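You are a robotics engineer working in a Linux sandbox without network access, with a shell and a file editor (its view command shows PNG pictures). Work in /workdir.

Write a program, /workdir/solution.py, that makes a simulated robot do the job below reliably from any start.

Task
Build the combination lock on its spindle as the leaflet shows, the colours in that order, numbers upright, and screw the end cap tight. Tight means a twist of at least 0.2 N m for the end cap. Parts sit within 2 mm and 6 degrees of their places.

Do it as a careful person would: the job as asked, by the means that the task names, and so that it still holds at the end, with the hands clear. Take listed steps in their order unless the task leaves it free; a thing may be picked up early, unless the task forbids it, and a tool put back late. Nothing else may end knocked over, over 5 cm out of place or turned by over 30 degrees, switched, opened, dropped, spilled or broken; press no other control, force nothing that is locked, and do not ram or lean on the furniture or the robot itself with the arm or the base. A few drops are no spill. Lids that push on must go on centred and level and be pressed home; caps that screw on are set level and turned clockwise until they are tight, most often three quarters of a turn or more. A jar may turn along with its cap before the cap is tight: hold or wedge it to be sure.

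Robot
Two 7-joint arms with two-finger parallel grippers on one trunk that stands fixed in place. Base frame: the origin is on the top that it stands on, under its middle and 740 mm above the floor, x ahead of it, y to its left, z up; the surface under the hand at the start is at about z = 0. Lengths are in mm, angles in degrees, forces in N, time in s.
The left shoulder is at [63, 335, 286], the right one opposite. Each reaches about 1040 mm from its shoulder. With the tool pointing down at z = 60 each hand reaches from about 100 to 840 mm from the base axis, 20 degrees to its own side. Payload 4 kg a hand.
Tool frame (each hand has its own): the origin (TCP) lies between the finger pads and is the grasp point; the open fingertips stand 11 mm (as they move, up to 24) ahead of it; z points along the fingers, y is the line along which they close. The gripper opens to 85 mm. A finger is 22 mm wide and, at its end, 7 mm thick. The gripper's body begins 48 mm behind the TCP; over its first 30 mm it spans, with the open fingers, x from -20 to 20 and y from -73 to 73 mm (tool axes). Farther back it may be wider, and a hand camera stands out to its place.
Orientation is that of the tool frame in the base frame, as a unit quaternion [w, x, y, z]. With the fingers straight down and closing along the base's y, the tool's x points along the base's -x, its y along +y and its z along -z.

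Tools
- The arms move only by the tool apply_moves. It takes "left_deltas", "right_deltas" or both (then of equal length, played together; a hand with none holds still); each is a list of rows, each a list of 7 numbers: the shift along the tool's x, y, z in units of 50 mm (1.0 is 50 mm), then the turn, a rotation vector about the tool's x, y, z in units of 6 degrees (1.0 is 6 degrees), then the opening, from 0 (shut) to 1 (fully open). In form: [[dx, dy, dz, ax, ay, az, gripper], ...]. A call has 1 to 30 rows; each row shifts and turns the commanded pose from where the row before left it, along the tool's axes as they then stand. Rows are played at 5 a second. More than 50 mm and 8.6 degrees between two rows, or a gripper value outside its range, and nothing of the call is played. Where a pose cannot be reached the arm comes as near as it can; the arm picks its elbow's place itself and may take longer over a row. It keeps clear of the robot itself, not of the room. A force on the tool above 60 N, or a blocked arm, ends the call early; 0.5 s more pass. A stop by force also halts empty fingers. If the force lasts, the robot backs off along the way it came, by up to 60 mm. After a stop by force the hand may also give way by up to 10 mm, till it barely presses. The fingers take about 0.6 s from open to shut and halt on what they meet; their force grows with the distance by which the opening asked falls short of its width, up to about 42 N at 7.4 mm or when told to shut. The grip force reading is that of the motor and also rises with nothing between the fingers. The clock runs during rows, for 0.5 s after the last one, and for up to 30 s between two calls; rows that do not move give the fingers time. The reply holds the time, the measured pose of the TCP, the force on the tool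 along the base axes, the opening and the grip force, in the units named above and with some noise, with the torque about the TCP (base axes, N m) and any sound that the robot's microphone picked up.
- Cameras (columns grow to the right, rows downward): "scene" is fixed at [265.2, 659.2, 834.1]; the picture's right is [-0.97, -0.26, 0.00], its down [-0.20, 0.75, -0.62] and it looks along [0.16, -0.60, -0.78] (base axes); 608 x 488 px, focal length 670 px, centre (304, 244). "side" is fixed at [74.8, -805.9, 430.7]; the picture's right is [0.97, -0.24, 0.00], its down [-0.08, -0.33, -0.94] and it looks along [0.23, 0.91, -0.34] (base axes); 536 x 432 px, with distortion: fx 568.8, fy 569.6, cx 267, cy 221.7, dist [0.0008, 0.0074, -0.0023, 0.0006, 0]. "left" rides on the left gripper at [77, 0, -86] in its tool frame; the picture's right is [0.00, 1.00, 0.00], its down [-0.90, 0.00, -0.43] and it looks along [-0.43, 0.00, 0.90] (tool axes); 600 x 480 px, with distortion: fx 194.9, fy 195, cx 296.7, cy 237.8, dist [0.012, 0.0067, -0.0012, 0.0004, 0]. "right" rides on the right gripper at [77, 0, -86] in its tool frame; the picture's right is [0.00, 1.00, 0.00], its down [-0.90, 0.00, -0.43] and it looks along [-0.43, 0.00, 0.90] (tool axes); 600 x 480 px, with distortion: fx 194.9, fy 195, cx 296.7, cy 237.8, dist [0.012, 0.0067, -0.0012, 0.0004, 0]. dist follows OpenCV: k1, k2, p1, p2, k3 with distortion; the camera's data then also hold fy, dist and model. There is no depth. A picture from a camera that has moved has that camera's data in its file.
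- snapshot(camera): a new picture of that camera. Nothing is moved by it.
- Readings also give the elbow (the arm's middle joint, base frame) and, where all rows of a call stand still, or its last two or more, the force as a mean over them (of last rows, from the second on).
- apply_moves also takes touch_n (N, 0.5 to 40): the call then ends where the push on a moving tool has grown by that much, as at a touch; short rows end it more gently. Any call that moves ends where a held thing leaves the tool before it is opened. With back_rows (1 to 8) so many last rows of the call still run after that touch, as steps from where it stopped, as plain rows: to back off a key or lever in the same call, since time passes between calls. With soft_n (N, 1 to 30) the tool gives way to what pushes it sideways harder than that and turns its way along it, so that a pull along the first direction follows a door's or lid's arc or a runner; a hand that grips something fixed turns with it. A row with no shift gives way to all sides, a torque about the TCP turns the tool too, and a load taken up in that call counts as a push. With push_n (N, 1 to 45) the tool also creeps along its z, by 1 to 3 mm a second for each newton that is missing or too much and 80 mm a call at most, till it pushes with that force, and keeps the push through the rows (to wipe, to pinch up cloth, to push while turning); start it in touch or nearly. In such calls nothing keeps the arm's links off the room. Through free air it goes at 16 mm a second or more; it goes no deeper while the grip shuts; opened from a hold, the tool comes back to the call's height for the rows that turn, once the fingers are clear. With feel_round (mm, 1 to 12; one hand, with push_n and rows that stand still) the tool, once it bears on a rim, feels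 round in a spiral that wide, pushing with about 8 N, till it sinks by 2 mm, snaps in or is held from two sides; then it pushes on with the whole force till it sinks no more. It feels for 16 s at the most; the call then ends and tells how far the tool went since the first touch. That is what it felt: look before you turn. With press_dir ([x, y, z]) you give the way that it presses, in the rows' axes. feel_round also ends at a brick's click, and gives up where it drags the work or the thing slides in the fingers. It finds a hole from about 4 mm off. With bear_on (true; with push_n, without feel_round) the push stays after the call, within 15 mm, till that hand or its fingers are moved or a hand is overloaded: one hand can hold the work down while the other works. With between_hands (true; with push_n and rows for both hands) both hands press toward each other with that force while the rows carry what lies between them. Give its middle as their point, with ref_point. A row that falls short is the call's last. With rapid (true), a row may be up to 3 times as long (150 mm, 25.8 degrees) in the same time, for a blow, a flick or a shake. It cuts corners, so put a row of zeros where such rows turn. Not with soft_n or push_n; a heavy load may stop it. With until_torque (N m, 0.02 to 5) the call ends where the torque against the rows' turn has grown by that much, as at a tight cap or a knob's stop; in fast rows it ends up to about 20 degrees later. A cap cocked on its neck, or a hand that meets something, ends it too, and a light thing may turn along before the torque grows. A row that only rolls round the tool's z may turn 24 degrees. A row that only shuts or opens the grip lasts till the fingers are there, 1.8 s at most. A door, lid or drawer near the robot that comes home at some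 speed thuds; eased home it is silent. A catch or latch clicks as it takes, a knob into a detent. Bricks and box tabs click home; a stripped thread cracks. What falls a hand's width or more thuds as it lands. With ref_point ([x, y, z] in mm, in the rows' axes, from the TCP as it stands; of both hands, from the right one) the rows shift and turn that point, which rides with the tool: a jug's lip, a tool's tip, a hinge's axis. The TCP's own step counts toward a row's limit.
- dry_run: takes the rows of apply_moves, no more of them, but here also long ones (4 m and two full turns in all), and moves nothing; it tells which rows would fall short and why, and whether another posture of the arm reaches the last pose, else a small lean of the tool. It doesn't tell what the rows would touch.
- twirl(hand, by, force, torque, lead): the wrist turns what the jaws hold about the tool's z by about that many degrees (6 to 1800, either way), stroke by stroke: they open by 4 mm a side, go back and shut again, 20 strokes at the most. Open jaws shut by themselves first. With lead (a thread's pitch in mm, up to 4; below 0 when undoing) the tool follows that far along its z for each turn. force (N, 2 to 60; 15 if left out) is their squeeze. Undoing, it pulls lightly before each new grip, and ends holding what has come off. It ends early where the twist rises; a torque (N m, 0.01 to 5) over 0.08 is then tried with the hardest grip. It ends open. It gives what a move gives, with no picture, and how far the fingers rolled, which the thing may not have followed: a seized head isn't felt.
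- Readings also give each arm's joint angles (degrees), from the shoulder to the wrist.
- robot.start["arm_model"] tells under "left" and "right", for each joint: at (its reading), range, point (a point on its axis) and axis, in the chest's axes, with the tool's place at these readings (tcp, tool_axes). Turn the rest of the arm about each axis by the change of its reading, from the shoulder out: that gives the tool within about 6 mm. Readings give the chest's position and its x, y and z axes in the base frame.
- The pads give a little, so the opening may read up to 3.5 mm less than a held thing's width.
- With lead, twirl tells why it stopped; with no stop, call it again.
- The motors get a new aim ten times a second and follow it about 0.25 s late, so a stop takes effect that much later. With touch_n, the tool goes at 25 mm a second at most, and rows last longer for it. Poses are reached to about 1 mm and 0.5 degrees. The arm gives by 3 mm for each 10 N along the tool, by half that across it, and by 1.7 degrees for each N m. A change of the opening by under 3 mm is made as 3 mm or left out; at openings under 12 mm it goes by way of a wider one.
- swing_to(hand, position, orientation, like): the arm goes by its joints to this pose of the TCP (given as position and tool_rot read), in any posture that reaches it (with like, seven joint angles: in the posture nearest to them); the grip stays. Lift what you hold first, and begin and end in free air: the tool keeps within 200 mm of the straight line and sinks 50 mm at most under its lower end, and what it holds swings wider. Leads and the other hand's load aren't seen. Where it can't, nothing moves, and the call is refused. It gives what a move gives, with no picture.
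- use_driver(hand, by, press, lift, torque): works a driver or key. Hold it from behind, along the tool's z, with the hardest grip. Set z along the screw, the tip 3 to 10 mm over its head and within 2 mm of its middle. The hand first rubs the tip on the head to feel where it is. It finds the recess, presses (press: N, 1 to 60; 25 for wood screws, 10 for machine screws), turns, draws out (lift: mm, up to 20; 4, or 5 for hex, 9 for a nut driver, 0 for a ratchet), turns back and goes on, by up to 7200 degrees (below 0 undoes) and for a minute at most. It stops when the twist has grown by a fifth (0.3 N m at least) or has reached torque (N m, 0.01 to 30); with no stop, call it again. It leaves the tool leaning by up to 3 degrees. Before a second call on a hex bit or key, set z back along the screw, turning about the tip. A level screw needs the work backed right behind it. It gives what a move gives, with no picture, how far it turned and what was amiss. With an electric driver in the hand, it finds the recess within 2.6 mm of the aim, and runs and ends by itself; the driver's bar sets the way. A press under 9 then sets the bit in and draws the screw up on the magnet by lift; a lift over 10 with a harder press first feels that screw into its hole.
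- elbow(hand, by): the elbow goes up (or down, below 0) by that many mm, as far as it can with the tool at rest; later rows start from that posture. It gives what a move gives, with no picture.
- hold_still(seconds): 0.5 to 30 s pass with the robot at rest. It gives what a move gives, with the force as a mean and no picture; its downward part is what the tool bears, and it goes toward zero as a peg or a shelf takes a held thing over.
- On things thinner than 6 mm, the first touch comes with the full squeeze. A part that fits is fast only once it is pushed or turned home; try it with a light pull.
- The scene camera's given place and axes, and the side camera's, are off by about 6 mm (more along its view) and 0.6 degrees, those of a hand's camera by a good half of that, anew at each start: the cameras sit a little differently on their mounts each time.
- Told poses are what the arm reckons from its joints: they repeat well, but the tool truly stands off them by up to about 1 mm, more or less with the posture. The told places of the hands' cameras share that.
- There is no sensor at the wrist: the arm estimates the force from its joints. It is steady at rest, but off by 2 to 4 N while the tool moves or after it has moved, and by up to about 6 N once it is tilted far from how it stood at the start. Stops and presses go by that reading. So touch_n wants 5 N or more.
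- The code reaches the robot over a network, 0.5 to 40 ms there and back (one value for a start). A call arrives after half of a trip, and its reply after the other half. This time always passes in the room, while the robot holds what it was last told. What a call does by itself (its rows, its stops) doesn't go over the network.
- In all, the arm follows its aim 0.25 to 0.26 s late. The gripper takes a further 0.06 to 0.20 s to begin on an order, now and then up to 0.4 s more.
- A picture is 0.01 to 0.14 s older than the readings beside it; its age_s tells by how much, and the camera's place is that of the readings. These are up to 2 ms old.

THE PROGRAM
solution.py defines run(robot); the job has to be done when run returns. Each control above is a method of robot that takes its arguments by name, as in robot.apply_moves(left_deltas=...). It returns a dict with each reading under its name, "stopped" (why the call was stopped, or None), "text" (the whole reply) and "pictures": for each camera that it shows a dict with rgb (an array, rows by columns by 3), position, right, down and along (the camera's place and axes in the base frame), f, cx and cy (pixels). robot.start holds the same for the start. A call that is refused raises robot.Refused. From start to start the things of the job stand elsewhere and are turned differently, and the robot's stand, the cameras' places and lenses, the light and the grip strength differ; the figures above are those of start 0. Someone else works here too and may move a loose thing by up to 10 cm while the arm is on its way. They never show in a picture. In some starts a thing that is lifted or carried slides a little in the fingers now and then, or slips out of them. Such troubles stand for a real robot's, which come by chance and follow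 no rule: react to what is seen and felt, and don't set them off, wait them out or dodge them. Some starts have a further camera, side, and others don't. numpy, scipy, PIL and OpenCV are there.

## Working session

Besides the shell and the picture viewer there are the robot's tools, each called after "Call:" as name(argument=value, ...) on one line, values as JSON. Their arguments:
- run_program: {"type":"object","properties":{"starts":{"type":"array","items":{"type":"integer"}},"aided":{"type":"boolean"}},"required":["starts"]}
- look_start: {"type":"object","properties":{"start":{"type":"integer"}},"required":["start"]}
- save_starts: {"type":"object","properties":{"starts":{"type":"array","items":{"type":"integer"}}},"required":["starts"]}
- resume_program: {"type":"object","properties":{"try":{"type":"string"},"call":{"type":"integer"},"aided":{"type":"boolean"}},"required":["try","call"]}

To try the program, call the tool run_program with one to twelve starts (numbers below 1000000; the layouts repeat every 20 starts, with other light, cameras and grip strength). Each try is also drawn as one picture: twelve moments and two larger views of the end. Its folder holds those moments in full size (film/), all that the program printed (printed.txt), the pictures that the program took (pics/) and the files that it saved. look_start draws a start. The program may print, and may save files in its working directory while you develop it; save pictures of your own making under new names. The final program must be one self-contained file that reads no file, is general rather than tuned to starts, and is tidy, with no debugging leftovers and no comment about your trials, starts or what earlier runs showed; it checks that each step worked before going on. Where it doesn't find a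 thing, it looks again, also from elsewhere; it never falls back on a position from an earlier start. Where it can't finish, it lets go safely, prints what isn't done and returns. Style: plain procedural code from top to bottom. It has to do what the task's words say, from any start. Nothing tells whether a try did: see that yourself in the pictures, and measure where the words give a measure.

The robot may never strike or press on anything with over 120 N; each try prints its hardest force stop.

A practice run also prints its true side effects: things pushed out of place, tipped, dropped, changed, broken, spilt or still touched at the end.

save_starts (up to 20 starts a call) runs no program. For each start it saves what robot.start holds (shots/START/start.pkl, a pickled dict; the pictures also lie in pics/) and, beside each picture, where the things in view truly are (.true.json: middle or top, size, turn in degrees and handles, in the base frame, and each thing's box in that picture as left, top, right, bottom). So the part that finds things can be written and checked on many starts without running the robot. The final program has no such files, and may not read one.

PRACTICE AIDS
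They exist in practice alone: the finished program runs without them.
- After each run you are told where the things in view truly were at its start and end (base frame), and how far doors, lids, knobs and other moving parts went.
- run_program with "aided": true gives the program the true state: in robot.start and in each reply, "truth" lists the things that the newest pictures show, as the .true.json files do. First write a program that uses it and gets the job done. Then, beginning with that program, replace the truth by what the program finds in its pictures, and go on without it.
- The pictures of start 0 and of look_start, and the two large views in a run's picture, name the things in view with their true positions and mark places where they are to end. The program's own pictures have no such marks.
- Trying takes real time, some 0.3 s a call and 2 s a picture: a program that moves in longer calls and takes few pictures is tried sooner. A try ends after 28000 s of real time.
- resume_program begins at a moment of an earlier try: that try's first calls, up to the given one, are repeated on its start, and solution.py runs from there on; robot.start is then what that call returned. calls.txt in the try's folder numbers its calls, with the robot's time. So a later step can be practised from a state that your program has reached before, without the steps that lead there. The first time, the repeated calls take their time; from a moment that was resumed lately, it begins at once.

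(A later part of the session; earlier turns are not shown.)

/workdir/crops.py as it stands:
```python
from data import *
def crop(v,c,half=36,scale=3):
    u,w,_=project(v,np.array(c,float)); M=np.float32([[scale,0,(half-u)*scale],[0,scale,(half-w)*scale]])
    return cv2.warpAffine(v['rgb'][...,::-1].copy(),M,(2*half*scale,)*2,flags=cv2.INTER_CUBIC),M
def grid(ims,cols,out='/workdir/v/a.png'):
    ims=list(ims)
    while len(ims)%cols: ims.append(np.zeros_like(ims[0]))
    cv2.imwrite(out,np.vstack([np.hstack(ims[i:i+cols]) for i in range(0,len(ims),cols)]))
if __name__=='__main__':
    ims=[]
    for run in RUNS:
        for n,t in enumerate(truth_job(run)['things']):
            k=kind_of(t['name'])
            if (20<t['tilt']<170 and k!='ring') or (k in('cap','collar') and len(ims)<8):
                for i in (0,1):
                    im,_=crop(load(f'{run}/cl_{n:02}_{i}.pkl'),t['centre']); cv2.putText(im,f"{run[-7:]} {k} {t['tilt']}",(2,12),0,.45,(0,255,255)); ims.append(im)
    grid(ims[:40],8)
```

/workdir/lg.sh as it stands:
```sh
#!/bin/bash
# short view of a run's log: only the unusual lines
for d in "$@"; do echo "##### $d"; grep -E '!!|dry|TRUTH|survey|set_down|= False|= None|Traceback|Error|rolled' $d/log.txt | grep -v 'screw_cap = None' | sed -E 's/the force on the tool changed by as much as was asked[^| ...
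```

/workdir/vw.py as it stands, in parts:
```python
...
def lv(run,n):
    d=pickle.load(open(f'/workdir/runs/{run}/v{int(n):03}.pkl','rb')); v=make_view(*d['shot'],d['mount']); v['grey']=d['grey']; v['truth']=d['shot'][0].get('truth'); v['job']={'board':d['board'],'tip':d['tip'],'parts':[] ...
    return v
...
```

```bash
cd /workdir; ./lg.sh runs/018_start20 runs/018_start24 runs/018_start26 runs/018_start27 runs/018_start32 | grep -v is_upside_down
```

```text
##### runs/018_start20
   0.0 survey (call 0)
  10.2 !! call 1 swing_to left:  | [429.9 560.3 350. ] F [-0.6, -1.9, -0.5] open 85.2 
 181.1   !! call 124 right: touch | [287.7  19.4  73.5] F [1.9, 0.2, 0.8] open 37.2 
 238.9   !! call 171 left: touch | [289.4  21.5  80.2] F [-2.0, 0.9, 0.1] open 32.8 
 393.8   !! call 304 left: touch | [289.7  21.4 156.7] F [-2.4, -1.2, -0.3] open 21.9 
 425.2 > set_down  left <red [200.4 151.6  11.8] tilt 23 s 0.59> [ 4.62 -0.   18.73] -47.06
 430.7   !! call 334 left: touch | [351.2 157.6  36.8] F [-3.3, -2.3, -0.9] open 37.2 
 432.9 < set_down = None
 439.7 TRUTH new red number ring [348.0, 158.0, 15.0] tilt 0
 555.7   !! call 438 right: touch | [287.1  16.2 155.6] F [1.2, -2.9, -0.3] open 21.6 
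 580.0 > set_down  right <green [196.9  34.1  12.1] tilt 20 s 0.57> [ 0.    0.   21.42] 19.82
 588.3   !! call 467 right: touch | [337.8 -64.9  37.3] F [0.4, 0.3, -0.4] open 37.2 
 590.6 < set_down = None
 594.5 TRUTH new green number ring [334.0, -60.0, 15.0] tilt 0
 688.2 > set_down  left <hub [308.1 292.8  15. ] tilt 0 s 0.78> [-4.3  -0.   24.04] 16.00
 693.3   !! call 571 left: touch | [394.2 302.4  40.4] F [-2.9, -1.1, 1.2] open 21.9 
 695.5 < set_down = None
 698.1 TRUTH new code hub [394.0, 302.0, 15.0] tilt 0
 835.1     !! call 714 right: touch | [282.4  28.5 165.7] F [1.8, -0.7, 1.2] open 33.2 
 836.2     !! call 715 right: touch | [282.4  28.3 165.7] F [2.0, -0.9, 0.4] open 33.2 
 840.1     !! call 719 right: touch | [285.5  19.8 161.6] F [0.9, -1.5, 0.3] open 33.2 
 841.2     !! call 720 right: touch | [285.5  19.8 161.6] F [0.8, -1.5, 0.5] open 33.2 
 907.2   !! call 721 twirl right:  | [286.1  20.1 156.8] F [1.2, 1.3, 2.4] open 50.0 
 907.2   {'stopped': None, 'time_s': 907.2, 'fingers rolled': 1030.0, 'strokes': 6}[-0.2, 0.19, 0.07]
 931.5   !! call 722 twirl right: the twist at the wrist rose to the torque asked for | [286.   19.8 156.3] F [1.3, 0.3, 2.0] open 50.0 
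 931.5   {'stopped': 'the twist at the wrist rose to the torque asked for', 'time_s': 931.5, 'fingers rolled': 63.0, 'strokes': 3}[-0.05, 0.21, 0.13]
##### runs/018_start24
   0.0 survey (call 0)
   7.3 !! call 2 swing_to right:  | [ 430.2 -560.2  350.1] F [0.1, 0.4, -0.5] open 85.0 
 223.7   !! call 167 right: touch | [239.9 -82.8 146.8] F [-0.1, -0.2, 2.0] open 32.8 
 224.8   !! call 168 right: touch | [239.8 -82.8 146.4] F [-0.1, 0.4, 0.4] open 32.8 
 228.9   !! call 173 right: touch | [239.9 -81.8 146.6] F [-0.7, -0.4, 0.7] open 32.8 
 229.9   !! call 174 right: touch | [239.7 -81.9 146.4] F [-0.2, -0.7, 0.7] open 32.8 
 233.9   !! call 179 right: touch | [239.9 -81.6 146.4] F [-0.4, 0.4, 0.9] open 32.8 
 235.0   !! call 180 right: touch | [239.9 -82.  146.2] F [0.2, 0.4, 1.4] open 32.8 
 431.6 > set_down  left <red [ 152.4 -119.    12.6] tilt 21 s 0.70> [ 0.    0.   20.87] 21.32
 441.2   !! call 358 left: touch | [298.3  63.3  35.3] F [-1.5, -0.4, 0.0] open 37.1 
 443.4 < set_down = None
 447.7 TRUTH new red number ring [294.0, 57.0, 15.0] tilt 0
 472.7   !! call 388 left: touch | [240.3 -80.5 114.2] F [-1.9, -0.7, -0.4] open 37.1 
 578.8   !! call 484 left: touch | [239.3 -76.9 118.5] F [-0.1, 0.4, 1.5] open 36.7 
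 643.9   !! call 546 left: touch | [237.1 -76.1 156. ] F [-1.4, 1.6, 1.0] open 21.8 
 700.7   !! call 601 right: touch | [238.7 -83.1 134. ] F [0.6, -0.6, 0.6] open 37.1 
 755.4     !! call 659 right: touch | [232.9 -72.5 164.8] F [-1.0, -1.4, 2.3] open 33.1 
 756.5     !! call 660 right: touch | [232.8 -72.3 164.8] F [-1.1, -1.6, 1.6] open 33.1 
 761.2     !! call 665 right: touch | [233.9 -81.5 161.1] F [-0.2, -0.3, 0.5] open 33.1 
 762.3     !! call 666 right: touch | [233.9 -81.4 161.1] F [0.2, 0.3, 0.3] open 33.1 
 828.4   !! call 667 twirl right:  | [235.3 -80.9 155.7] F [0.8, -0.7, -0.5] open 50.3 
 828.4   {'stopped': None, 'time_s': 828.4, 'fingers rolled': 1030.0, 'strokes': 6}[0.27, 0.2, 0.01]
 860.4   !! call 668 twirl right: the twist at the wrist rose to the torque asked for | [233.9 -80.1 154.8] F [0.1, -0.3, -0.2] open 49.5 
 860.4   {'stopped': 'the twist at the wrist rose to the torque asked for', 'time_s': 860.4, 'fingers rolled': 69.0, 'strokes': 4}[0.12, 0.12, -0.1]
##### runs/018_start26
   0.0 survey (call 0)
 320.7 TRUTH new yellow number ring [309.0, -206.0, 15.0] tilt 0
 324.8 examine  left <yellow [ 291.9 -257.    15.1] tilt 0 s 0.68> ([ 294.33 -252.87   38.34], h-120/l33) = False
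 324.8 survey (call 257)
 425.6   !! call 328 right: touch | [ 285.2 -130.3   99.4] F [-0.2, -1.1, -0.4] open 36.9 
 427.3   !! call 329 right: touch | [ 286.3 -131.    91. ] F [0.4, 0.9, 1.4] open 36.9 
 431.5   !! call 334 right: touch | [ 287.  -131.2   89.1] F [0.9, 0.8, 0.7] open 36.9 
 541.6 > set_down  right <red [ 201.8 -225.5   12.7] tilt 22 s 0.59> [ 6.04  0.   18.44] -54.04
 551.2 < set_down = None
 561.1 TRUTH new red number ring [371.0, -151.0, 15.0] tilt 0
 588.2   !! call 469 right: touch | [ 286.9 -131.8  102.9] F [-0.6, -0.5, 3.9] open 37.2 
 635.6   !! call 516 left: touch | [ 289.7 -130.1  145.8] F [0.9, 2.2, 1.1] open 33.3 
 637.1   !! call 517 left: touch | [ 289.3 -130.2  140.8] F [2.8, 2.7, 1.5] open 33.3 
 641.3   !! call 522 left: touch | [ 290.  -130.1  141.7] F [2.0, 0.4, -0.7] open 32.7 
 642.4   !! call 523 left: touch | [ 290.3 -130.2  141.6] F [2.2, 0.4, 0.8] open 32.7 
 645.9   !! call 527 left: touch | [ 289.7 -129.8  141.3] F [2.5, -0.1, -0.2] open 32.7 
 647.0   !! call 528 left: touch | [ 289.7 -129.6  141.2] F [2.3, -0.2, -0.4] open 32.7 
 651.1   !! call 533 left: touch | [ 289.4 -129.7  141.4] F [3.6, 0.0, 0.4] open 32.7 
 652.2   !! call 534 left: touch | [ 289.3 -129.8  141.3] F [2.7, 0.5, 0.6] open 32.7 
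 656.4   !! call 539 left: touch | [ 289.3 -130.   141.2] F [1.9, 0.7, -0.5] open 32.7 
 657.5   !! call 540 left: touch | [ 289.2 -130.   141.2] F [1.7, 1.1, 0.1] open 32.7 
 660.2   !! call 543 left: touch | [ 289.5 -130.   141.1] F [2.0, 0.6, 1.0] open 32.7 
 661.4   !! call 544 left: touch | [ 289.4 -130.2  141.1] F [1.7, 1.0, 0.3] open 32.7 
 665.5   !! call 549 left: touch | [ 289.4 -130.2  141.1] F [0.9, 0.2, 0.7] open 32.7 
 666.5   !! call 550 left: touch | [ 289.7 -130.3  141.1] F [0.6, 1.3, 1.3] open 32.7 
 670.0   !! call 554 left: touch | [ 290.5 -130.1  141.4] F [1.7, -0.7, 0.0] open 32.7 
 671.2   !! call 555 left: touch | [ 290.4 -130.1  141.4] F [1.4, 0.2, -0.4] open 32.7 
 675.3   !! call 560 left: touch | [ 290.5 -129.6  141.2] F [0.3, -0.4, 1.9] open 32.7 
 676.5   !! call 561 left: touch | [ 290.1 -129.5  141.2] F [1.4, -1.8, 1.3] open 32.7 
 679.9   !! call 565 left: touch | [ 289.  -129.6  141.3] F [2.8, -2.6, -0.4] open 32.7 
 681.1   !! call 566 left: touch | [ 289.1 -129.3  141.2] F [2.4, -2.9, -1.1] open 32.7 
 685.4   !! call 571 left: touch | [ 288.6 -129.8  141. ] F [3.4, 0.9, -1.4] open 32.7 
 686.5   !! call 572 left: touch | [ 289.4 -129.9  140.8] F [2.7, 1.2, -1.2] open 32.7 
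 690.6   !! call 577 left: touch | [ 289.2 -130.8  140.8] F [3.4, 3.2, 1.6] open 32.7 
 691.8   !! call 578 left: touch | [ 289.1 -130.7  140.7] F [3.0, 3.0, 0.3] open 32.7 
 695.9   !! call 583 left: touch | [ 290.6 -130.6  140.9] F [0.8, 1.0, 1.5] open 32.7 
 697.0   !! call 584 left: touch | [ 290.4 -130.7  140.8] F [0.8, -0.2, 0.7] open 32.7 
 701.0   !! call 589 left: touch | [ 291.7 -130.3  141.6] F [0.3, -0.3, -0.2] open 32.7 
 702.3   !! call 590 left: touch | [ 292.  -130.4  141.2] F [0.1, 0.1, -0.7] open 32.7 
 706.4   !! call 595 left: touch | [ 291.9 -129.5  141.4] F [1.0, -0.8, 1.2] open 32.7 
 707.6   !! call 596 left: touch | [ 291.4 -129.4  141.2] F [2.4, -1.6, 0.5] open 32.7 
 711.8   !! call 601 left: touch | [ 289.9 -128.5  141.3] F [2.0, -1.4, 0.8] open 32.7 
 713.1   !! call 602 left: touch | [ 289.9 -128.2  141.3] F [1.5, 0.1, -0.2] open 32.7 
 717.4   !! call 607 left: touch | [ 289.8 -128.7  141. ] F [3.4, -2.1, 1.0] open 32.7 
 718.6   !! call 608 left: touch | [ 289.6 -128.1  141.2] F [1.4, -1.8, 1.4] open 32.7 
 722.6   !! call 613 left: touch | [ 287.2 -129.   141.4] F [2.4, -1.3, 0.0] open 32.7 
 723.9   !! call 614 left: touch | [ 287.3 -128.8  141.3] F [2.2, -1.3, -1.5] open 32.7 
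 728.0   !! call 619 left: touch | [ 287.2 -129.8  141.2] F [5.0, -1.1, -0.6] open 32.7 
 729.1   !! call 620 left: touch | [ 288.4 -129.7  140.9] F [3.7, 0.1, 0.5] open 32.7 
 733.2   !! call 625 left: touch | [ 289.4 -131.5  140.8] F [3.6, 2.2, 2.2] open 32.7 
 734.4   !! call 626 left: touch | [ 288.9 -131.2  140.8] F [2.7, 3.4, 0.4] open 32.7 
 738.4   !! call 631 left: touch | [ 289.2 -132.1  141.1] F [3.3, 3.1, 2.3] open 32.7 
 739.6   !! call 632 left: touch | [ 289.2 -131.7  140.9] F [3.2, 1.4, 0.9] open 32.7 
 743.9   !! call 637 left: touch | [ 291.  -131.4  140.5] F [1.7, 2.3, 0.5] open 32.7 
 745.0   !! call 638 left: touch | [ 290.9 -131.7  140.6] F [2.0, 2.1, 0.6] open 32.7 
 749.2   !! call 643 left: touch | [ 291.  -130.9  140.4] F [1.1, 2.7, 0.5] open 32.7 
 750.3   !! call 644 left: touch | [ 291.2 -130.9  140.4] F [0.6, 2.1, 0.6] open 32.7 
 753.2   > set_down  left <spacer [395.6  41.8  18.5] tilt 0 s 0.67> [-6.2  -0.   18.69] 33.00
 759.7     !! call 649 left: touch | [289.1  18.9  34.5] F [0.9, -0.3, 1.7] open 32.7 
 762.0   < set_down = None
 762.0 < put_back = None
 780.6 TRUTH new spacer ring [283.0, 16.0, 11.0] tilt 0
 858.1   !! call 735 left: touch | [ 290.4 -130.1  119.2] F [2.7, 0.9, 2.2] open 21.6 
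 890.5 > set_down  right <green [ 195.7 -378.3   11.2] tilt 21 s 0.52> [ 6.04 -0.   18.44] -52.37
 897.0   !! call 769 right: touch | [ 397.8 -403.8   39.1] F [-0.2, 0.3, 3.4] open 37.2 
 899.2 < set_down = None
 908.1 TRUTH new green number ring [397.0, -404.0, 15.0] tilt 0
 967.6 < take = None
 995.4 < take = None
1161.4   !! call 1016 right: touch | [ 289.7 -132.7  155.2] F [-1.4, 0.6, -0.2] open 37.2 
1190.0     !! call 1046 right: touch | [ 285.4 -121.7  164.7] F [-2.2, 0.5, -1.3] open 33.3 
1191.2     !! call 1047 right: touch | [ 285.6 -121.7  164.3] F [-1.6, 0.2, -1.7] open 33.3 
1194.9     !! call 1051 right: touch | [ 286.5 -130.5  159.6] F [-1.8, 0.9, -0.1] open 33.3 
1196.0     !! call 1052 right: touch | [ 286.4 -130.5  159.6] F [-0.9, -1.2, 0.2] open 33.3 
1262.0   !! call 1053 twirl right:  | [ 285.5 -130.   155. ] F [-0.6, 0.7, -1.2] open 50.4 
1262.0   {'stopped': None, 'time_s': 1262.0, 'fingers rolled': 1030.0, 'strokes': 6}[-0.13, -0.17, -0.01]
1295.5   !! call 1054 twirl right: the twist at the wrist rose to the torque asked for | [ 286.2 -129.9  154.2] F [-1.7, -1.1, -0.2] open 49.5 
1295.5   {'stopped': 'the twist at the wrist rose to the torque asked for', 'time_s': 1295.5, 'fingers rolled': 71.0, 'strokes': 4}[0.04, -0.36, -0.27]
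##### runs/018_start27
   0.0 survey (call 0)
 412.6 TRUTH new code hub [434.0, 105.0, 15.0] tilt 0
 415.2 TRUTH new code hub [421.0, 146.0, 15.0] tilt 0
 415.2 examine  left <hub [436.7  97.2  15. ] tilt 0 s 0.79> ([436.7  102.7   39.29], h-90/l33) = False
 415.2 survey (call 329)
 771.4 > set_down  left <hub [198.7 106.2  10.5] tilt 90 s 0.79> [ 5.67  0.   20.18] 50.00
 787.4 < set_down = None
 789.9 TRUTH new code hub [439.0, 80.0, 15.0] tilt 180
 847.0 > set_down  right <orange [ 223.2 -408.8   14.7] tilt 0 s 0.84> [ 7.47 -0.   22.61] -28.00
 855.2 < set_down = None
 865.0 TRUTH new orange number ring [406.0, -350.0, 15.0] tilt 0
 918.9   !! call 769 right: touch | [ 287.4 -130.6  155. ] F [-1.6, -1.0, 0.4] open 36.7 
 950.2     !! call 801 right: touch | [ 284.  -120.1  165.3] F [-0.9, -0.2, 1.6] open 33.1 
 951.4     !! call 802 right: touch | [ 284.2 -120.   165.3] F [-0.2, -0.4, 1.7] open 33.1 
 956.2     !! call 807 right: touch | [ 283.6 -129.8  160.9] F [0.5, -1.5, 2.0] open 33.1 
 957.3     !! call 808 right: touch | [ 283.6 -129.5  160.9] F [0.2, -1.8, 2.4] open 33.1 
1023.3   !! call 809 twirl right:  | [ 285.1 -130.1  156.1] F [-0.4, -1.6, 3.1] open 50.4 
1023.3   {'stopped': None, 'time_s': 1023.3, 'fingers rolled': 1030.0, 'strokes': 6}[0.29, -0.12, 0.08]
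1049.1   !! call 810 twirl right: the twist at the wrist rose to the torque asked for | [ 285.4 -130.4  156. ] F [0.3, -1.5, 1.4] open 50.0 
1049.1   {'stopped': 'the twist at the wrist rose to the torque asked for', 'time_s': 1049.1, 'fingers rolled': 67.0, 'strokes': 3}[0.29, 0.01, -0.02]
##### runs/018_start32
   0.0 survey (call 0)
 181.2   !! call 137 right: touch | [289.   19.5  72.4] F [-1.1, 0.2, 1.2] open 36.8 
 291.4   !! call 228 right: touch | [285.2  19.8 155.4] F [-2.5, 1.3, -3.2] open 21.6 
 510.7   !! call 411 right: touch | [281.9  22.9 113.6] F [-0.6, 0.3, 2.1] open 37.2 
 698.9 survey (call 588)
 834.5 > set_down  right <orange [ 201.6 -141.6   12.1] tilt 23 s 0.58> [ 4.62 -0.   18.73] -47.45
 840.3   !! call 695 right: touch | [328.1 -58.5  38. ] F [-3.1, 1.5, 1.5] open 37.6 
 842.5 < set_down = None
 852.9 TRUTH new orange number ring [324.0, -58.0, 15.0] tilt 0
 903.7 TRUTH new reset collar [429.0, 133.0, 15.0] tilt 0
 905.2 TRUTH new reset collar [423.0, 137.0, 15.0] tilt 0
 905.2 examine  left <collar [454.6 111.2  14. ] tilt 0 s 0.66> ([454.61 116.    37.78], h-90/l33) = False
 905.2 survey (call 762)
 997.7   !! call 842 left: touch | [289.9  21.8 154.6] F [1.0, -1.3, -0.8] open 37.2 
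1045.4     !! call 885 right: touch | [293.4  21.6 165.6] F [-3.0, 0.7, 0.8] open 33.2 
1046.6     !! call 886 right: touch | [293.4  21.7 165.6] F [-2.9, 0.9, 0.2] open 33.2 
1051.0     !! call 891 right: touch | [284.4  20.7 161.4] F [-2.5, 0.8, 3.5] open 33.2 
1052.2     !! call 892 right: touch | [284.7  20.7 161.5] F [-3.2, 0.4, 3.3] open 33.2 
1121.1   !! call 893 twirl right:  | [285.1  19.5 157.2] F [-2.8, 0.1, 0.3] open 50.0 
1121.1   {'stopped': None, 'time_s': 1121.1, 'fingers rolled': 980.0, 'strokes': 6}[-0.09, -0.46, -0.06]
1146.9   !! call 894 twirl right: the twist at the wrist rose to the torque asked for | [284.9  21.  156.4] F [-2.5, -0.8, -0.6] open 48.7 
1146.9   {'stopped': 'the twist at the wrist rose to the torque asked for', 'time_s': 1146.9, 'fingers rolled': 96.0, 'strokes': 3}[0.04, -0.42, -0.13]
```

```bash
cd /workdir; awk '$1>590 && $1<660' runs/018_start26/log.txt | cut -c1-230 | head -50; awk '$1>750 && $1<830' runs/018_start26/log.txt | cut -c1-230;  awk '$1>940 && $1<1030' runs/018_start26/log.txt | cut -c1-230; awk '$1>200 && $1<250' runs/018_start24/log.txt | cut -c1-230
```

```text
 594.9 refit view66 <red [ 283.  -129.9   80. ] tilt 0 s 0.72> (0.70, 0.70, 4, 2, 2, 2) .. = ([ 283.12 -130.01   79.45], [0.01 0.   1.  ], 0.53)
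 594.9 level_on_spindle  right <red [ 370.8 -151.6   15.2] tilt 0 s 0.72> 74.00 = 73.45
 594.9 ==== spacer (call 476)
 616.3 identify  (view67, view68) [393.71  41.33  20.13] (spacer) True = (<spacer [395.6  41.8  18.5] tilt 0 s 0.67>)
 616.3 examine  left <spacer [395.6  41.8  18.5] tilt 0 s 0.67> ([394.99  46.13  39.18], h-105/l33) = True
 616.3 plan_grasp  <spacer [395.6  41.8  18.5] tilt 0 s 0.67> (left) = <plan left [396.8  46.6  37.5] h-105/l33 direct True ll 33 s 53>
 616.3 > take  <spacer [395.6  41.8  18.5] tilt 0 s 0.67> <plan left [396.8  46.6  37.5] h-105/l33 direct True ll 33 s 53>
 620.6   refit view69 <spacer [395.6  41.8  18.5] tilt 0 s 0.67> (3, 3, 0.30, 1, 1, 1) .. = ([394.86  41.59  18.52], [-0. -0.  1.], 0.79)
 625.7 < take = [-6.2  -0.   18.69]
 625.7 > take_aim  left <spacer [395.6  41.8  18.5] tilt 0 s 0.67> [-6.2  -0.   18.69]
 631.2   refit view70 <spacer [ 308.8 -129.7  153.2] tilt 0 s 0.67> (2, 2, 0.50, 1, 1, 1) .. = ([ 308.32 -129.45  153.28], [-0. -0.  1.], 0.64)
 631.2   fit_tip  view70 = ([ 284.56 -129.21  138.5 ], 0.59)
 631.2 < take_aim = ([ 289.64 -129.85  158.72], h180/l33)
 631.2 > thread  left [ 289.64 -129.85  158.72] h180/l33 146.50 90.70 3.00 ..
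 635.6   !! call 516 apply_moves left: stopped in row 10 (left hand): the force on the tool changed by as much as was asked; the comma | [ 289.7 -130.1  145.8] F [0.9, 2.2, 1.1] open 33.3 
 637.1   !! call 517 apply_moves left: stopped in row 5 (left hand): the force on the tool changed by as much as was asked; the comman | [ 289.3 -130.2  140.8] F [2.8, 2.7, 1.5] open 33.3 
 637.1   sink  left [ 289.64 -129.85  158.72] h180/l33 90.70 = 120.58
 641.3   !! call 522 apply_moves left: stopped in row 4 (left hand): the force on the tool changed by as much as was asked; the comman | [ 290.  -130.1  141.7] F [2.0, 0.4, -0.7] open 32.7 
 642.4   !! call 523 apply_moves left: stopped in row 3 (left hand): the force on the tool changed by as much as was asked; the comman | [ 290.3 -130.2  141.6] F [2.2, 0.4, 0.8] open 32.7 
 642.4   sink  left [ 290.44 -129.85  158.72] h180/l33 90.70 = 121.38
 645.9   !! call 527 apply_moves left: stopped in row 4 (left hand): the force on the tool changed by as much as was asked; the comman | [ 289.7 -129.8  141.3] F [2.5, -0.1, -0.2] open 32.7 
 647.0   !! call 528 apply_moves left: stopped in row 3 (left hand): the force on the tool changed by as much as was asked; the comman | [ 289.7 -129.6  141.2] F [2.3, -0.2, -0.4] open 32.7 
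 647.0   sink  left [ 290.04 -129.16  158.72] h180/l33 90.70 = 120.98
 651.1   !! call 533 apply_moves left: stopped in row 4 (left hand): the force on the tool changed by as much as was asked; the comman | [ 289.4 -129.7  141.4] F [3.6, 0.0, 0.4] open 32.7 
 652.2   !! call 534 apply_moves left: stopped in row 3 (left hand): the force on the tool changed by as much as was asked; the comman | [ 289.3 -129.8  141.3] F [2.7, 0.5, 0.6] open 32.7 
 652.2   sink  left [ 289.24 -129.16  158.72] h180/l33 90.70 = 121.08
 656.4   !! call 539 apply_moves left: stopped in row 4 (left hand): the force on the tool changed by as much as was asked; the comman | [ 289.3 -130.   141.2] F [1.9, 0.7, -0.5] open 32.7 
 657.5   !! call 540 apply_moves left: stopped in row 3 (left hand): the force on the tool changed by as much as was asked; the comman | [ 289.2 -130.   141.2] F [1.7, 1.1, 0.1] open 32.7 
 657.5   sink  left [ 288.84 -129.85  158.72] h180/l33 90.70 = 120.98
 750.3   !! call 644 apply_moves left: stopped in row 3 (left hand): the force on the tool changed by as much as was asked; the comman | [ 291.2 -130.9  140.4] F [0.6, 2.1, 0.6] open 32.7 
 750.3   sink  left [ 291.58 -131.26  158.72] h180/l33 90.70 = 120.18
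 750.3 < thread = 120.18
 750.3 > put_back  left <spacer [395.6  41.8  18.5] tilt 0 s 0.67> [-6.2  -0.   18.69] 33.00
 753.2   > set_down  left <spacer [395.6  41.8  18.5] tilt 0 s 0.67> [-6.2  -0.   18.69] 33.00
 759.7     !! call 649 apply_moves left: stopped in row 9 (left hand): the force on the tool changed by as much as was asked; the comman | [289.1  18.9  34.5] F [0.9, -0.3, 1.7] open 32.7 
 762.0   < set_down = None
 762.0 < put_back = None
 780.6 TRUTH new spacer ring [283.0, 16.0, 11.0] tilt 0
 782.1 identify  (view71, view72) [393.61 -26.23  20.18] (spacer) True = (<spacer [393.6 -25.8  19.2] tilt 0 s 0.76>)
 782.1 examine  right <spacer [393.6 -25.8  19.2] tilt 0 s 0.76> ([394.9  -31.04  39.23], h105/l33) = True
 782.1 plan_grasp  <spacer [393.6 -25.8  19.2] tilt 0 s 0.76> (right) = <plan right [394.9 -30.6  38.2] h105/l33 direct True ll 33 s 52>
 782.1 > take  <spacer [393.6 -25.8  19.2] tilt 0 s 0.76> <plan right [394.9 -30.6  38.2] h105/l33 direct True ll 33 s 52>
 787.6   refit view73 <spacer [393.6 -25.8  19.2] tilt 0 s 0.76> (3, 3, 0.30, 1, 1, 1) .. = ([394.14 -25.33  19.22], [-0.  0.  1.], 0.79)
 793.5 < take = [-6.2   0.   18.69]
 793.5 > take_aim  right <spacer [393.6 -25.8  19.2] tilt 0 s 0.76> [-6.2   0.   18.69]
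 796.0   refit view74 <spacer [ 302.7 -145.2  151.6] tilt 0 s 0.76> (2, 2, 0.50, 1, 1, 1) .. = ([ 302.58 -145.05  151.72], [ 0. -0.  1.], 0.67)
 796.0   fit_tip  view74 = ([ 284.13 -129.68  138.5 ], 0.59)
 796.0 < take_aim = ([ 288.55 -133.03  158.58], h140/l33)
 796.0 > thread  right [ 288.55 -133.03  158.58] h140/l33 146.50 90.70 3.00 ..
 802.3   sink  right [ 288.55 -133.03  158.58] h140/l33 90.70 = 91.62
 802.3 < thread = 91.62
 806.8 refit view75 <spacer [ 284.1 -129.7   87.7] tilt 0 s 0.76> (0.70, 0.70, 4, 2, 2, 2) .. = ([ 284.22 -129.73   88.9 ], [0. 0. 1.], 0.58)
 806.8 level_on_spindle  right <spacer [393.6 -25.8  19.2] tilt 0 s 0.76> 86.20 = 87.40
 806.8 ==== hub (call 693)
 942.2 refit view89 <green [ 284.3 -129.6   95.5] tilt 0 s 0.71> (0.70, 0.70, 4, 2, 2, 2) .. = ([ 284.66 -129.89   96.3 ], [-0.   -0.01  1.  ], 0.56)
 942.2 level_on_spindle  right <green [ 395.9 -403.7   14.9] tilt 0 s 0.71> 89.50 = 90.30
 942.2 ==== spacer (call 813)
 961.2 identify  (view90, view91) [284.81  16.4   10.5 ] (spacer) True = (<spacer [283.7  15.6  10.7] tilt 0 s 0.76>)
 961.2 examine  left <spacer [283.7  15.6  10.7] tilt 0 s 0.76> ([284.81  16.4   32.92], h-90/l0) = True
 961.2 plan_grasp  <spacer [283.7  15.6  10.7] tilt 0 s 0.76> (left) = <plan left [283.7  15.6  32.9] h-105/l0 direct True ll 0 s 53>
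 961.2 > take  <spacer [283.7  15.6  10.7] tilt 0 s 0.76> <plan left [283.7  15.6  32.9] h-105/l0 direct True ll 0 s 53>
 963.2   refit view92 <spacer [283.7  15.6  10.7] tilt 0 s 0.76> (3, 3, 0.30, 1, 1, 1) .. = ([283.81  15.82  10.71], [0. 0. 1.], 0.57)
 967.6 < take = None
 987.4 identify  (view93, view94) [283.68  15.64  10.72] (spacer) True = (<spacer [282.8  16.5  11. ] tilt 0 s 0.83>)
 987.4 examine  right <spacer [282.8  16.5  11. ] tilt 0 s 0.83> ([283.68  15.64  32.92], h90/l0) = True
 987.4 plan_grasp  <spacer [282.8  16.5  11. ] tilt 0 s 0.83> (right) = <plan right [282.8  16.5  32.9] h75/l0 direct True ll 0 s 55>
 987.4 > take  <spacer [282.8  16.5  11. ] tilt 0 s 0.83> <plan right [282.8  16.5  32.9] h75/l0 direct True ll 0 s 55>
 989.4   refit view95 <spacer [282.8  16.5  11. ] tilt 0 s 0.83> (3, 3, 0.30, 1, 1, 1) .. = ([283.12  16.86  11.03], [0. 0. 1.], 0.72)
 995.4 < take = None
1013.1 identify  (view96, view97) [282.8   16.45  11.  ] (spacer) True = (<spacer [283.5  16.   11. ] tilt 0 s 0.64>)
1013.1 examine  left <spacer [283.5  16.   11. ] tilt 0 s 0.64> ([282.8   16.45  32.92], h-75/l0) = True
1013.1 plan_grasp  <spacer [283.5  16.   11. ] tilt 0 s 0.64> (left) = <plan left [283.5  16.   32.9] h-75/l0 direct True ll 0 s 52>
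1013.1 > take  <spacer [283.5  16.   11. ] tilt 0 s 0.64> <plan left [283.5  16.   32.9] h-75/l0 direct True ll 0 s 52>
1015.1   refit view98 <spacer [283.5  16.   11. ] tilt 0 s 0.64> (3, 3, 0.30, 1, 1, 1) .. = ([283.86  15.87  11.05], [-0. -0.  1.], 0.53)
1021.4 < take = [ 0.    0.   21.88]
1021.4 > take_aim  left <spacer [283.5  16.   11. ] tilt 0 s 0.64> [ 0.    0.   21.88]
1023.6   refit view99 <spacer [272.8 -62.6 152.7] tilt 0 s 0.64> (2, 2, 0.50, 1, 1, 1) .. = ([272.9  -63.11 152.63], [-0.  0.  1.], 0.49)
1023.6   fit_tip  view99 = ([ 285.42 -131.52  138.5 ], 0.52)
1023.6 < take_aim = ([ 285.02 -131.51  161.57], h-80/l-0)
1023.6 > thread  left [ 285.02 -131.51  161.57] h-80/l-0 146.50 106.20 3.00 ..
 206.0 identify  (view21, view22) [344.18 -44.05  19.58] (spacer) True = (<spacer [344.3 -43.4  18.9] tilt 0 s 0.82>)
 206.0 examine  right <spacer [344.3 -43.4  18.9] tilt 0 s 0.82> ([346.67 -48.36  38.63], h120/l33) = True
 206.0 plan_grasp  <spacer [344.3 -43.4  18.9] tilt 0 s 0.82> (right) = <plan right [346.8 -47.7  38. ] h120/l33 direct True ll 33 s 56>
 206.0 > take  <spacer [344.3 -43.4  18.9] tilt 0 s 0.82> <plan right [346.8 -47.7  38. ] h120/l33 direct True ll 33 s 56>
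 210.2   refit view23 <spacer [344.3 -43.4  18.9] tilt 0 s 0.82> (3, 3, 0.30, 1, 1, 1) .. = ([344.05 -43.3   18.94], [-0.  0.  1.], 0.79)
 216.8 < take = [-6.2  -0.   18.69]
 216.8 > take_aim  right <spacer [344.3 -43.4  18.9] tilt 0 s 0.82> [-6.2  -0.   18.69]
 219.4   refit view24 <spacer [257.3 -91.4 152.4] tilt 0 s 0.82> (2, 2, 0.50, 1, 1, 1) .. = ([257.37 -92.   152.52], [-0.  0.  1.], 0.66)
 219.4   fit_tip  view24 = ([235.61 -79.75 138.5 ], 0.48)
 219.4 < take_aim = ([239.65 -82.45 158.38], h150/l33)
 219.4 > thread  right [239.65 -82.45 158.38] h150/l33 146.50 59.70 3.00 ..
 223.7   !! call 167 apply_moves right: stopped in row 10 (right hand): the force on the tool changed by as much as was asked; the comm | [239.9 -82.8 146.8] F [-0.1, -0.2, 2.0] open 32.8 
 224.8   !! call 168 apply_moves right: stopped in row 3 (right hand): the force on the tool changed by as much as was asked; the comma | [239.8 -82.8 146.4] F [-0.1, 0.4, 0.4] open 32.8 
 224.8   sink  right [239.65 -82.45 158.38] h150/l33 59.70 = 126.52
 228.9   !! call 173 apply_moves right: stopped in row 3 (right hand): the force on the tool changed by as much as was asked; the comma | [239.9 -81.8 146.6] F [-0.7, -0.4, 0.7] open 32.8 
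 229.9   !! call 174 apply_moves right: stopped in row 3 (right hand): the force on the tool changed by as much as was asked; the comma | [239.7 -81.9 146.4] F [-0.2, -0.7, 0.7] open 32.8 
 229.9   sink  right [240.45 -82.45 158.38] h150/l33 59.70 = 126.52
 233.9   !! call 179 apply_moves right: stopped in row 3 (right hand): the force on the tool changed by as much as was asked; the comma | [239.9 -81.6 146.4] F [-0.4, 0.4, 0.9] open 32.8 
 235.0   !! call 180 apply_moves right: stopped in row 3 (right hand): the force on the tool changed by as much as was asked; the comma | [239.9 -82.  146.2] F [0.2, 0.4, 1.4] open 32.8 
 235.0   sink  right [240.05 -81.76 158.38] h150/l33 59.70 = 126.32
 244.0   sink  right [239.25 -81.76 158.38] h150/l33 59.70 = 60.12
 244.0 < thread = 60.12
```

```bash
cd /workdir; ls runs/018_start26 | grep -v pkl; head -3 runs/018_start26/calls.txt; awk 'NR>=828 && NR<=846' runs/018_start26/calls.txt | cut -c1-260; echo; awk 'NR>=852 && NR<=868' runs/018_start26/calls.txt | cut -c1-260
```

```text
calls.txt
film
film.png
log.txt
pics
printed.txt
solution.py
1 0.1 s dry_run
2 2.4 s apply_moves
3 3.2 s elbow
828 959.5 s snapshot
829 959.7 s dry_run
830 961.2 s apply_moves
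831 961.2 s snapshot
832 961.9 s dry_run
833 963.2 s apply_moves
834 963.2 s snapshot
835 963.9 s apply_moves
836 965.6 s apply_moves
837 966.3 s apply_moves
838 967.6 s apply_moves
839 967.8 s dry_run
840 971.2 s apply_moves
841 971.2 s dry_run
842 973.8 s apply_moves
843 974.6 s elbow
844 974.6 s dry_run
845 976.2 s apply_moves
846 977.8 s elbow

852 984.4 s dry_run
853 985.9 s apply_moves
854 985.9 s snapshot
855 986.1 s dry_run
856 987.4 s apply_moves
857 987.4 s snapshot
858 988.1 s dry_run
859 989.4 s apply_moves
860 989.4 s snapshot
861 990.1 s apply_moves
862 990.9 s apply_moves
863 991.6 s apply_moves
864 993.4 s apply_moves
865 994.1 s apply_moves
866 995.4 s apply_moves
867 995.5 s dry_run
868 998.6 s apply_moves
```

```bash
cd /workdir; cat > an47.py <<'E'
from vw import *
run='018_start26'
vs=[lv(run,n) for n in (90,92,95,98)]
for v in vs: print(v['tool'][0],v['bias'],v['opening'],[t['centre'] for t in v['truth'] if 'spacer' in t['name']])
grid([v['rgb'][60:360,150:450,::-1].copy() for v in vs],4)
E
python3 an47.py
```

```text
[311.2   37.86  66.65] [0.2  0.66 0.75] 45.9 [[285.0, -131.0, 57.0], [283.0, 16.0, 11.0], [286.0, -130.0, 88.0], [286.0, -131.0, 72.0]]
[283.74  16.13  61.36] [0.44 0.43 0.46] 45.9 [[285.0, -131.0, 57.0], [283.0, 16.0, 11.0], [286.0, -130.0, 88.0], [286.0, -131.0, 72.0]]
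[281.93  17.02  61.15] [-0.77  0.02  0.55] 45.9 [[285.0, -131.0, 57.0], [283.0, 16.0, 11.0], [286.0, -130.0, 88.0], [286.0, -131.0, 72.0]]
[283.44  17.07  61.46] [0.14 0.57 0.56] 45.9 [[285.0, -131.0, 57.0], [283.0, 16.0, 11.0], [286.0, -130.0, 88.0], [286.0, -131.0, 72.0]]
```

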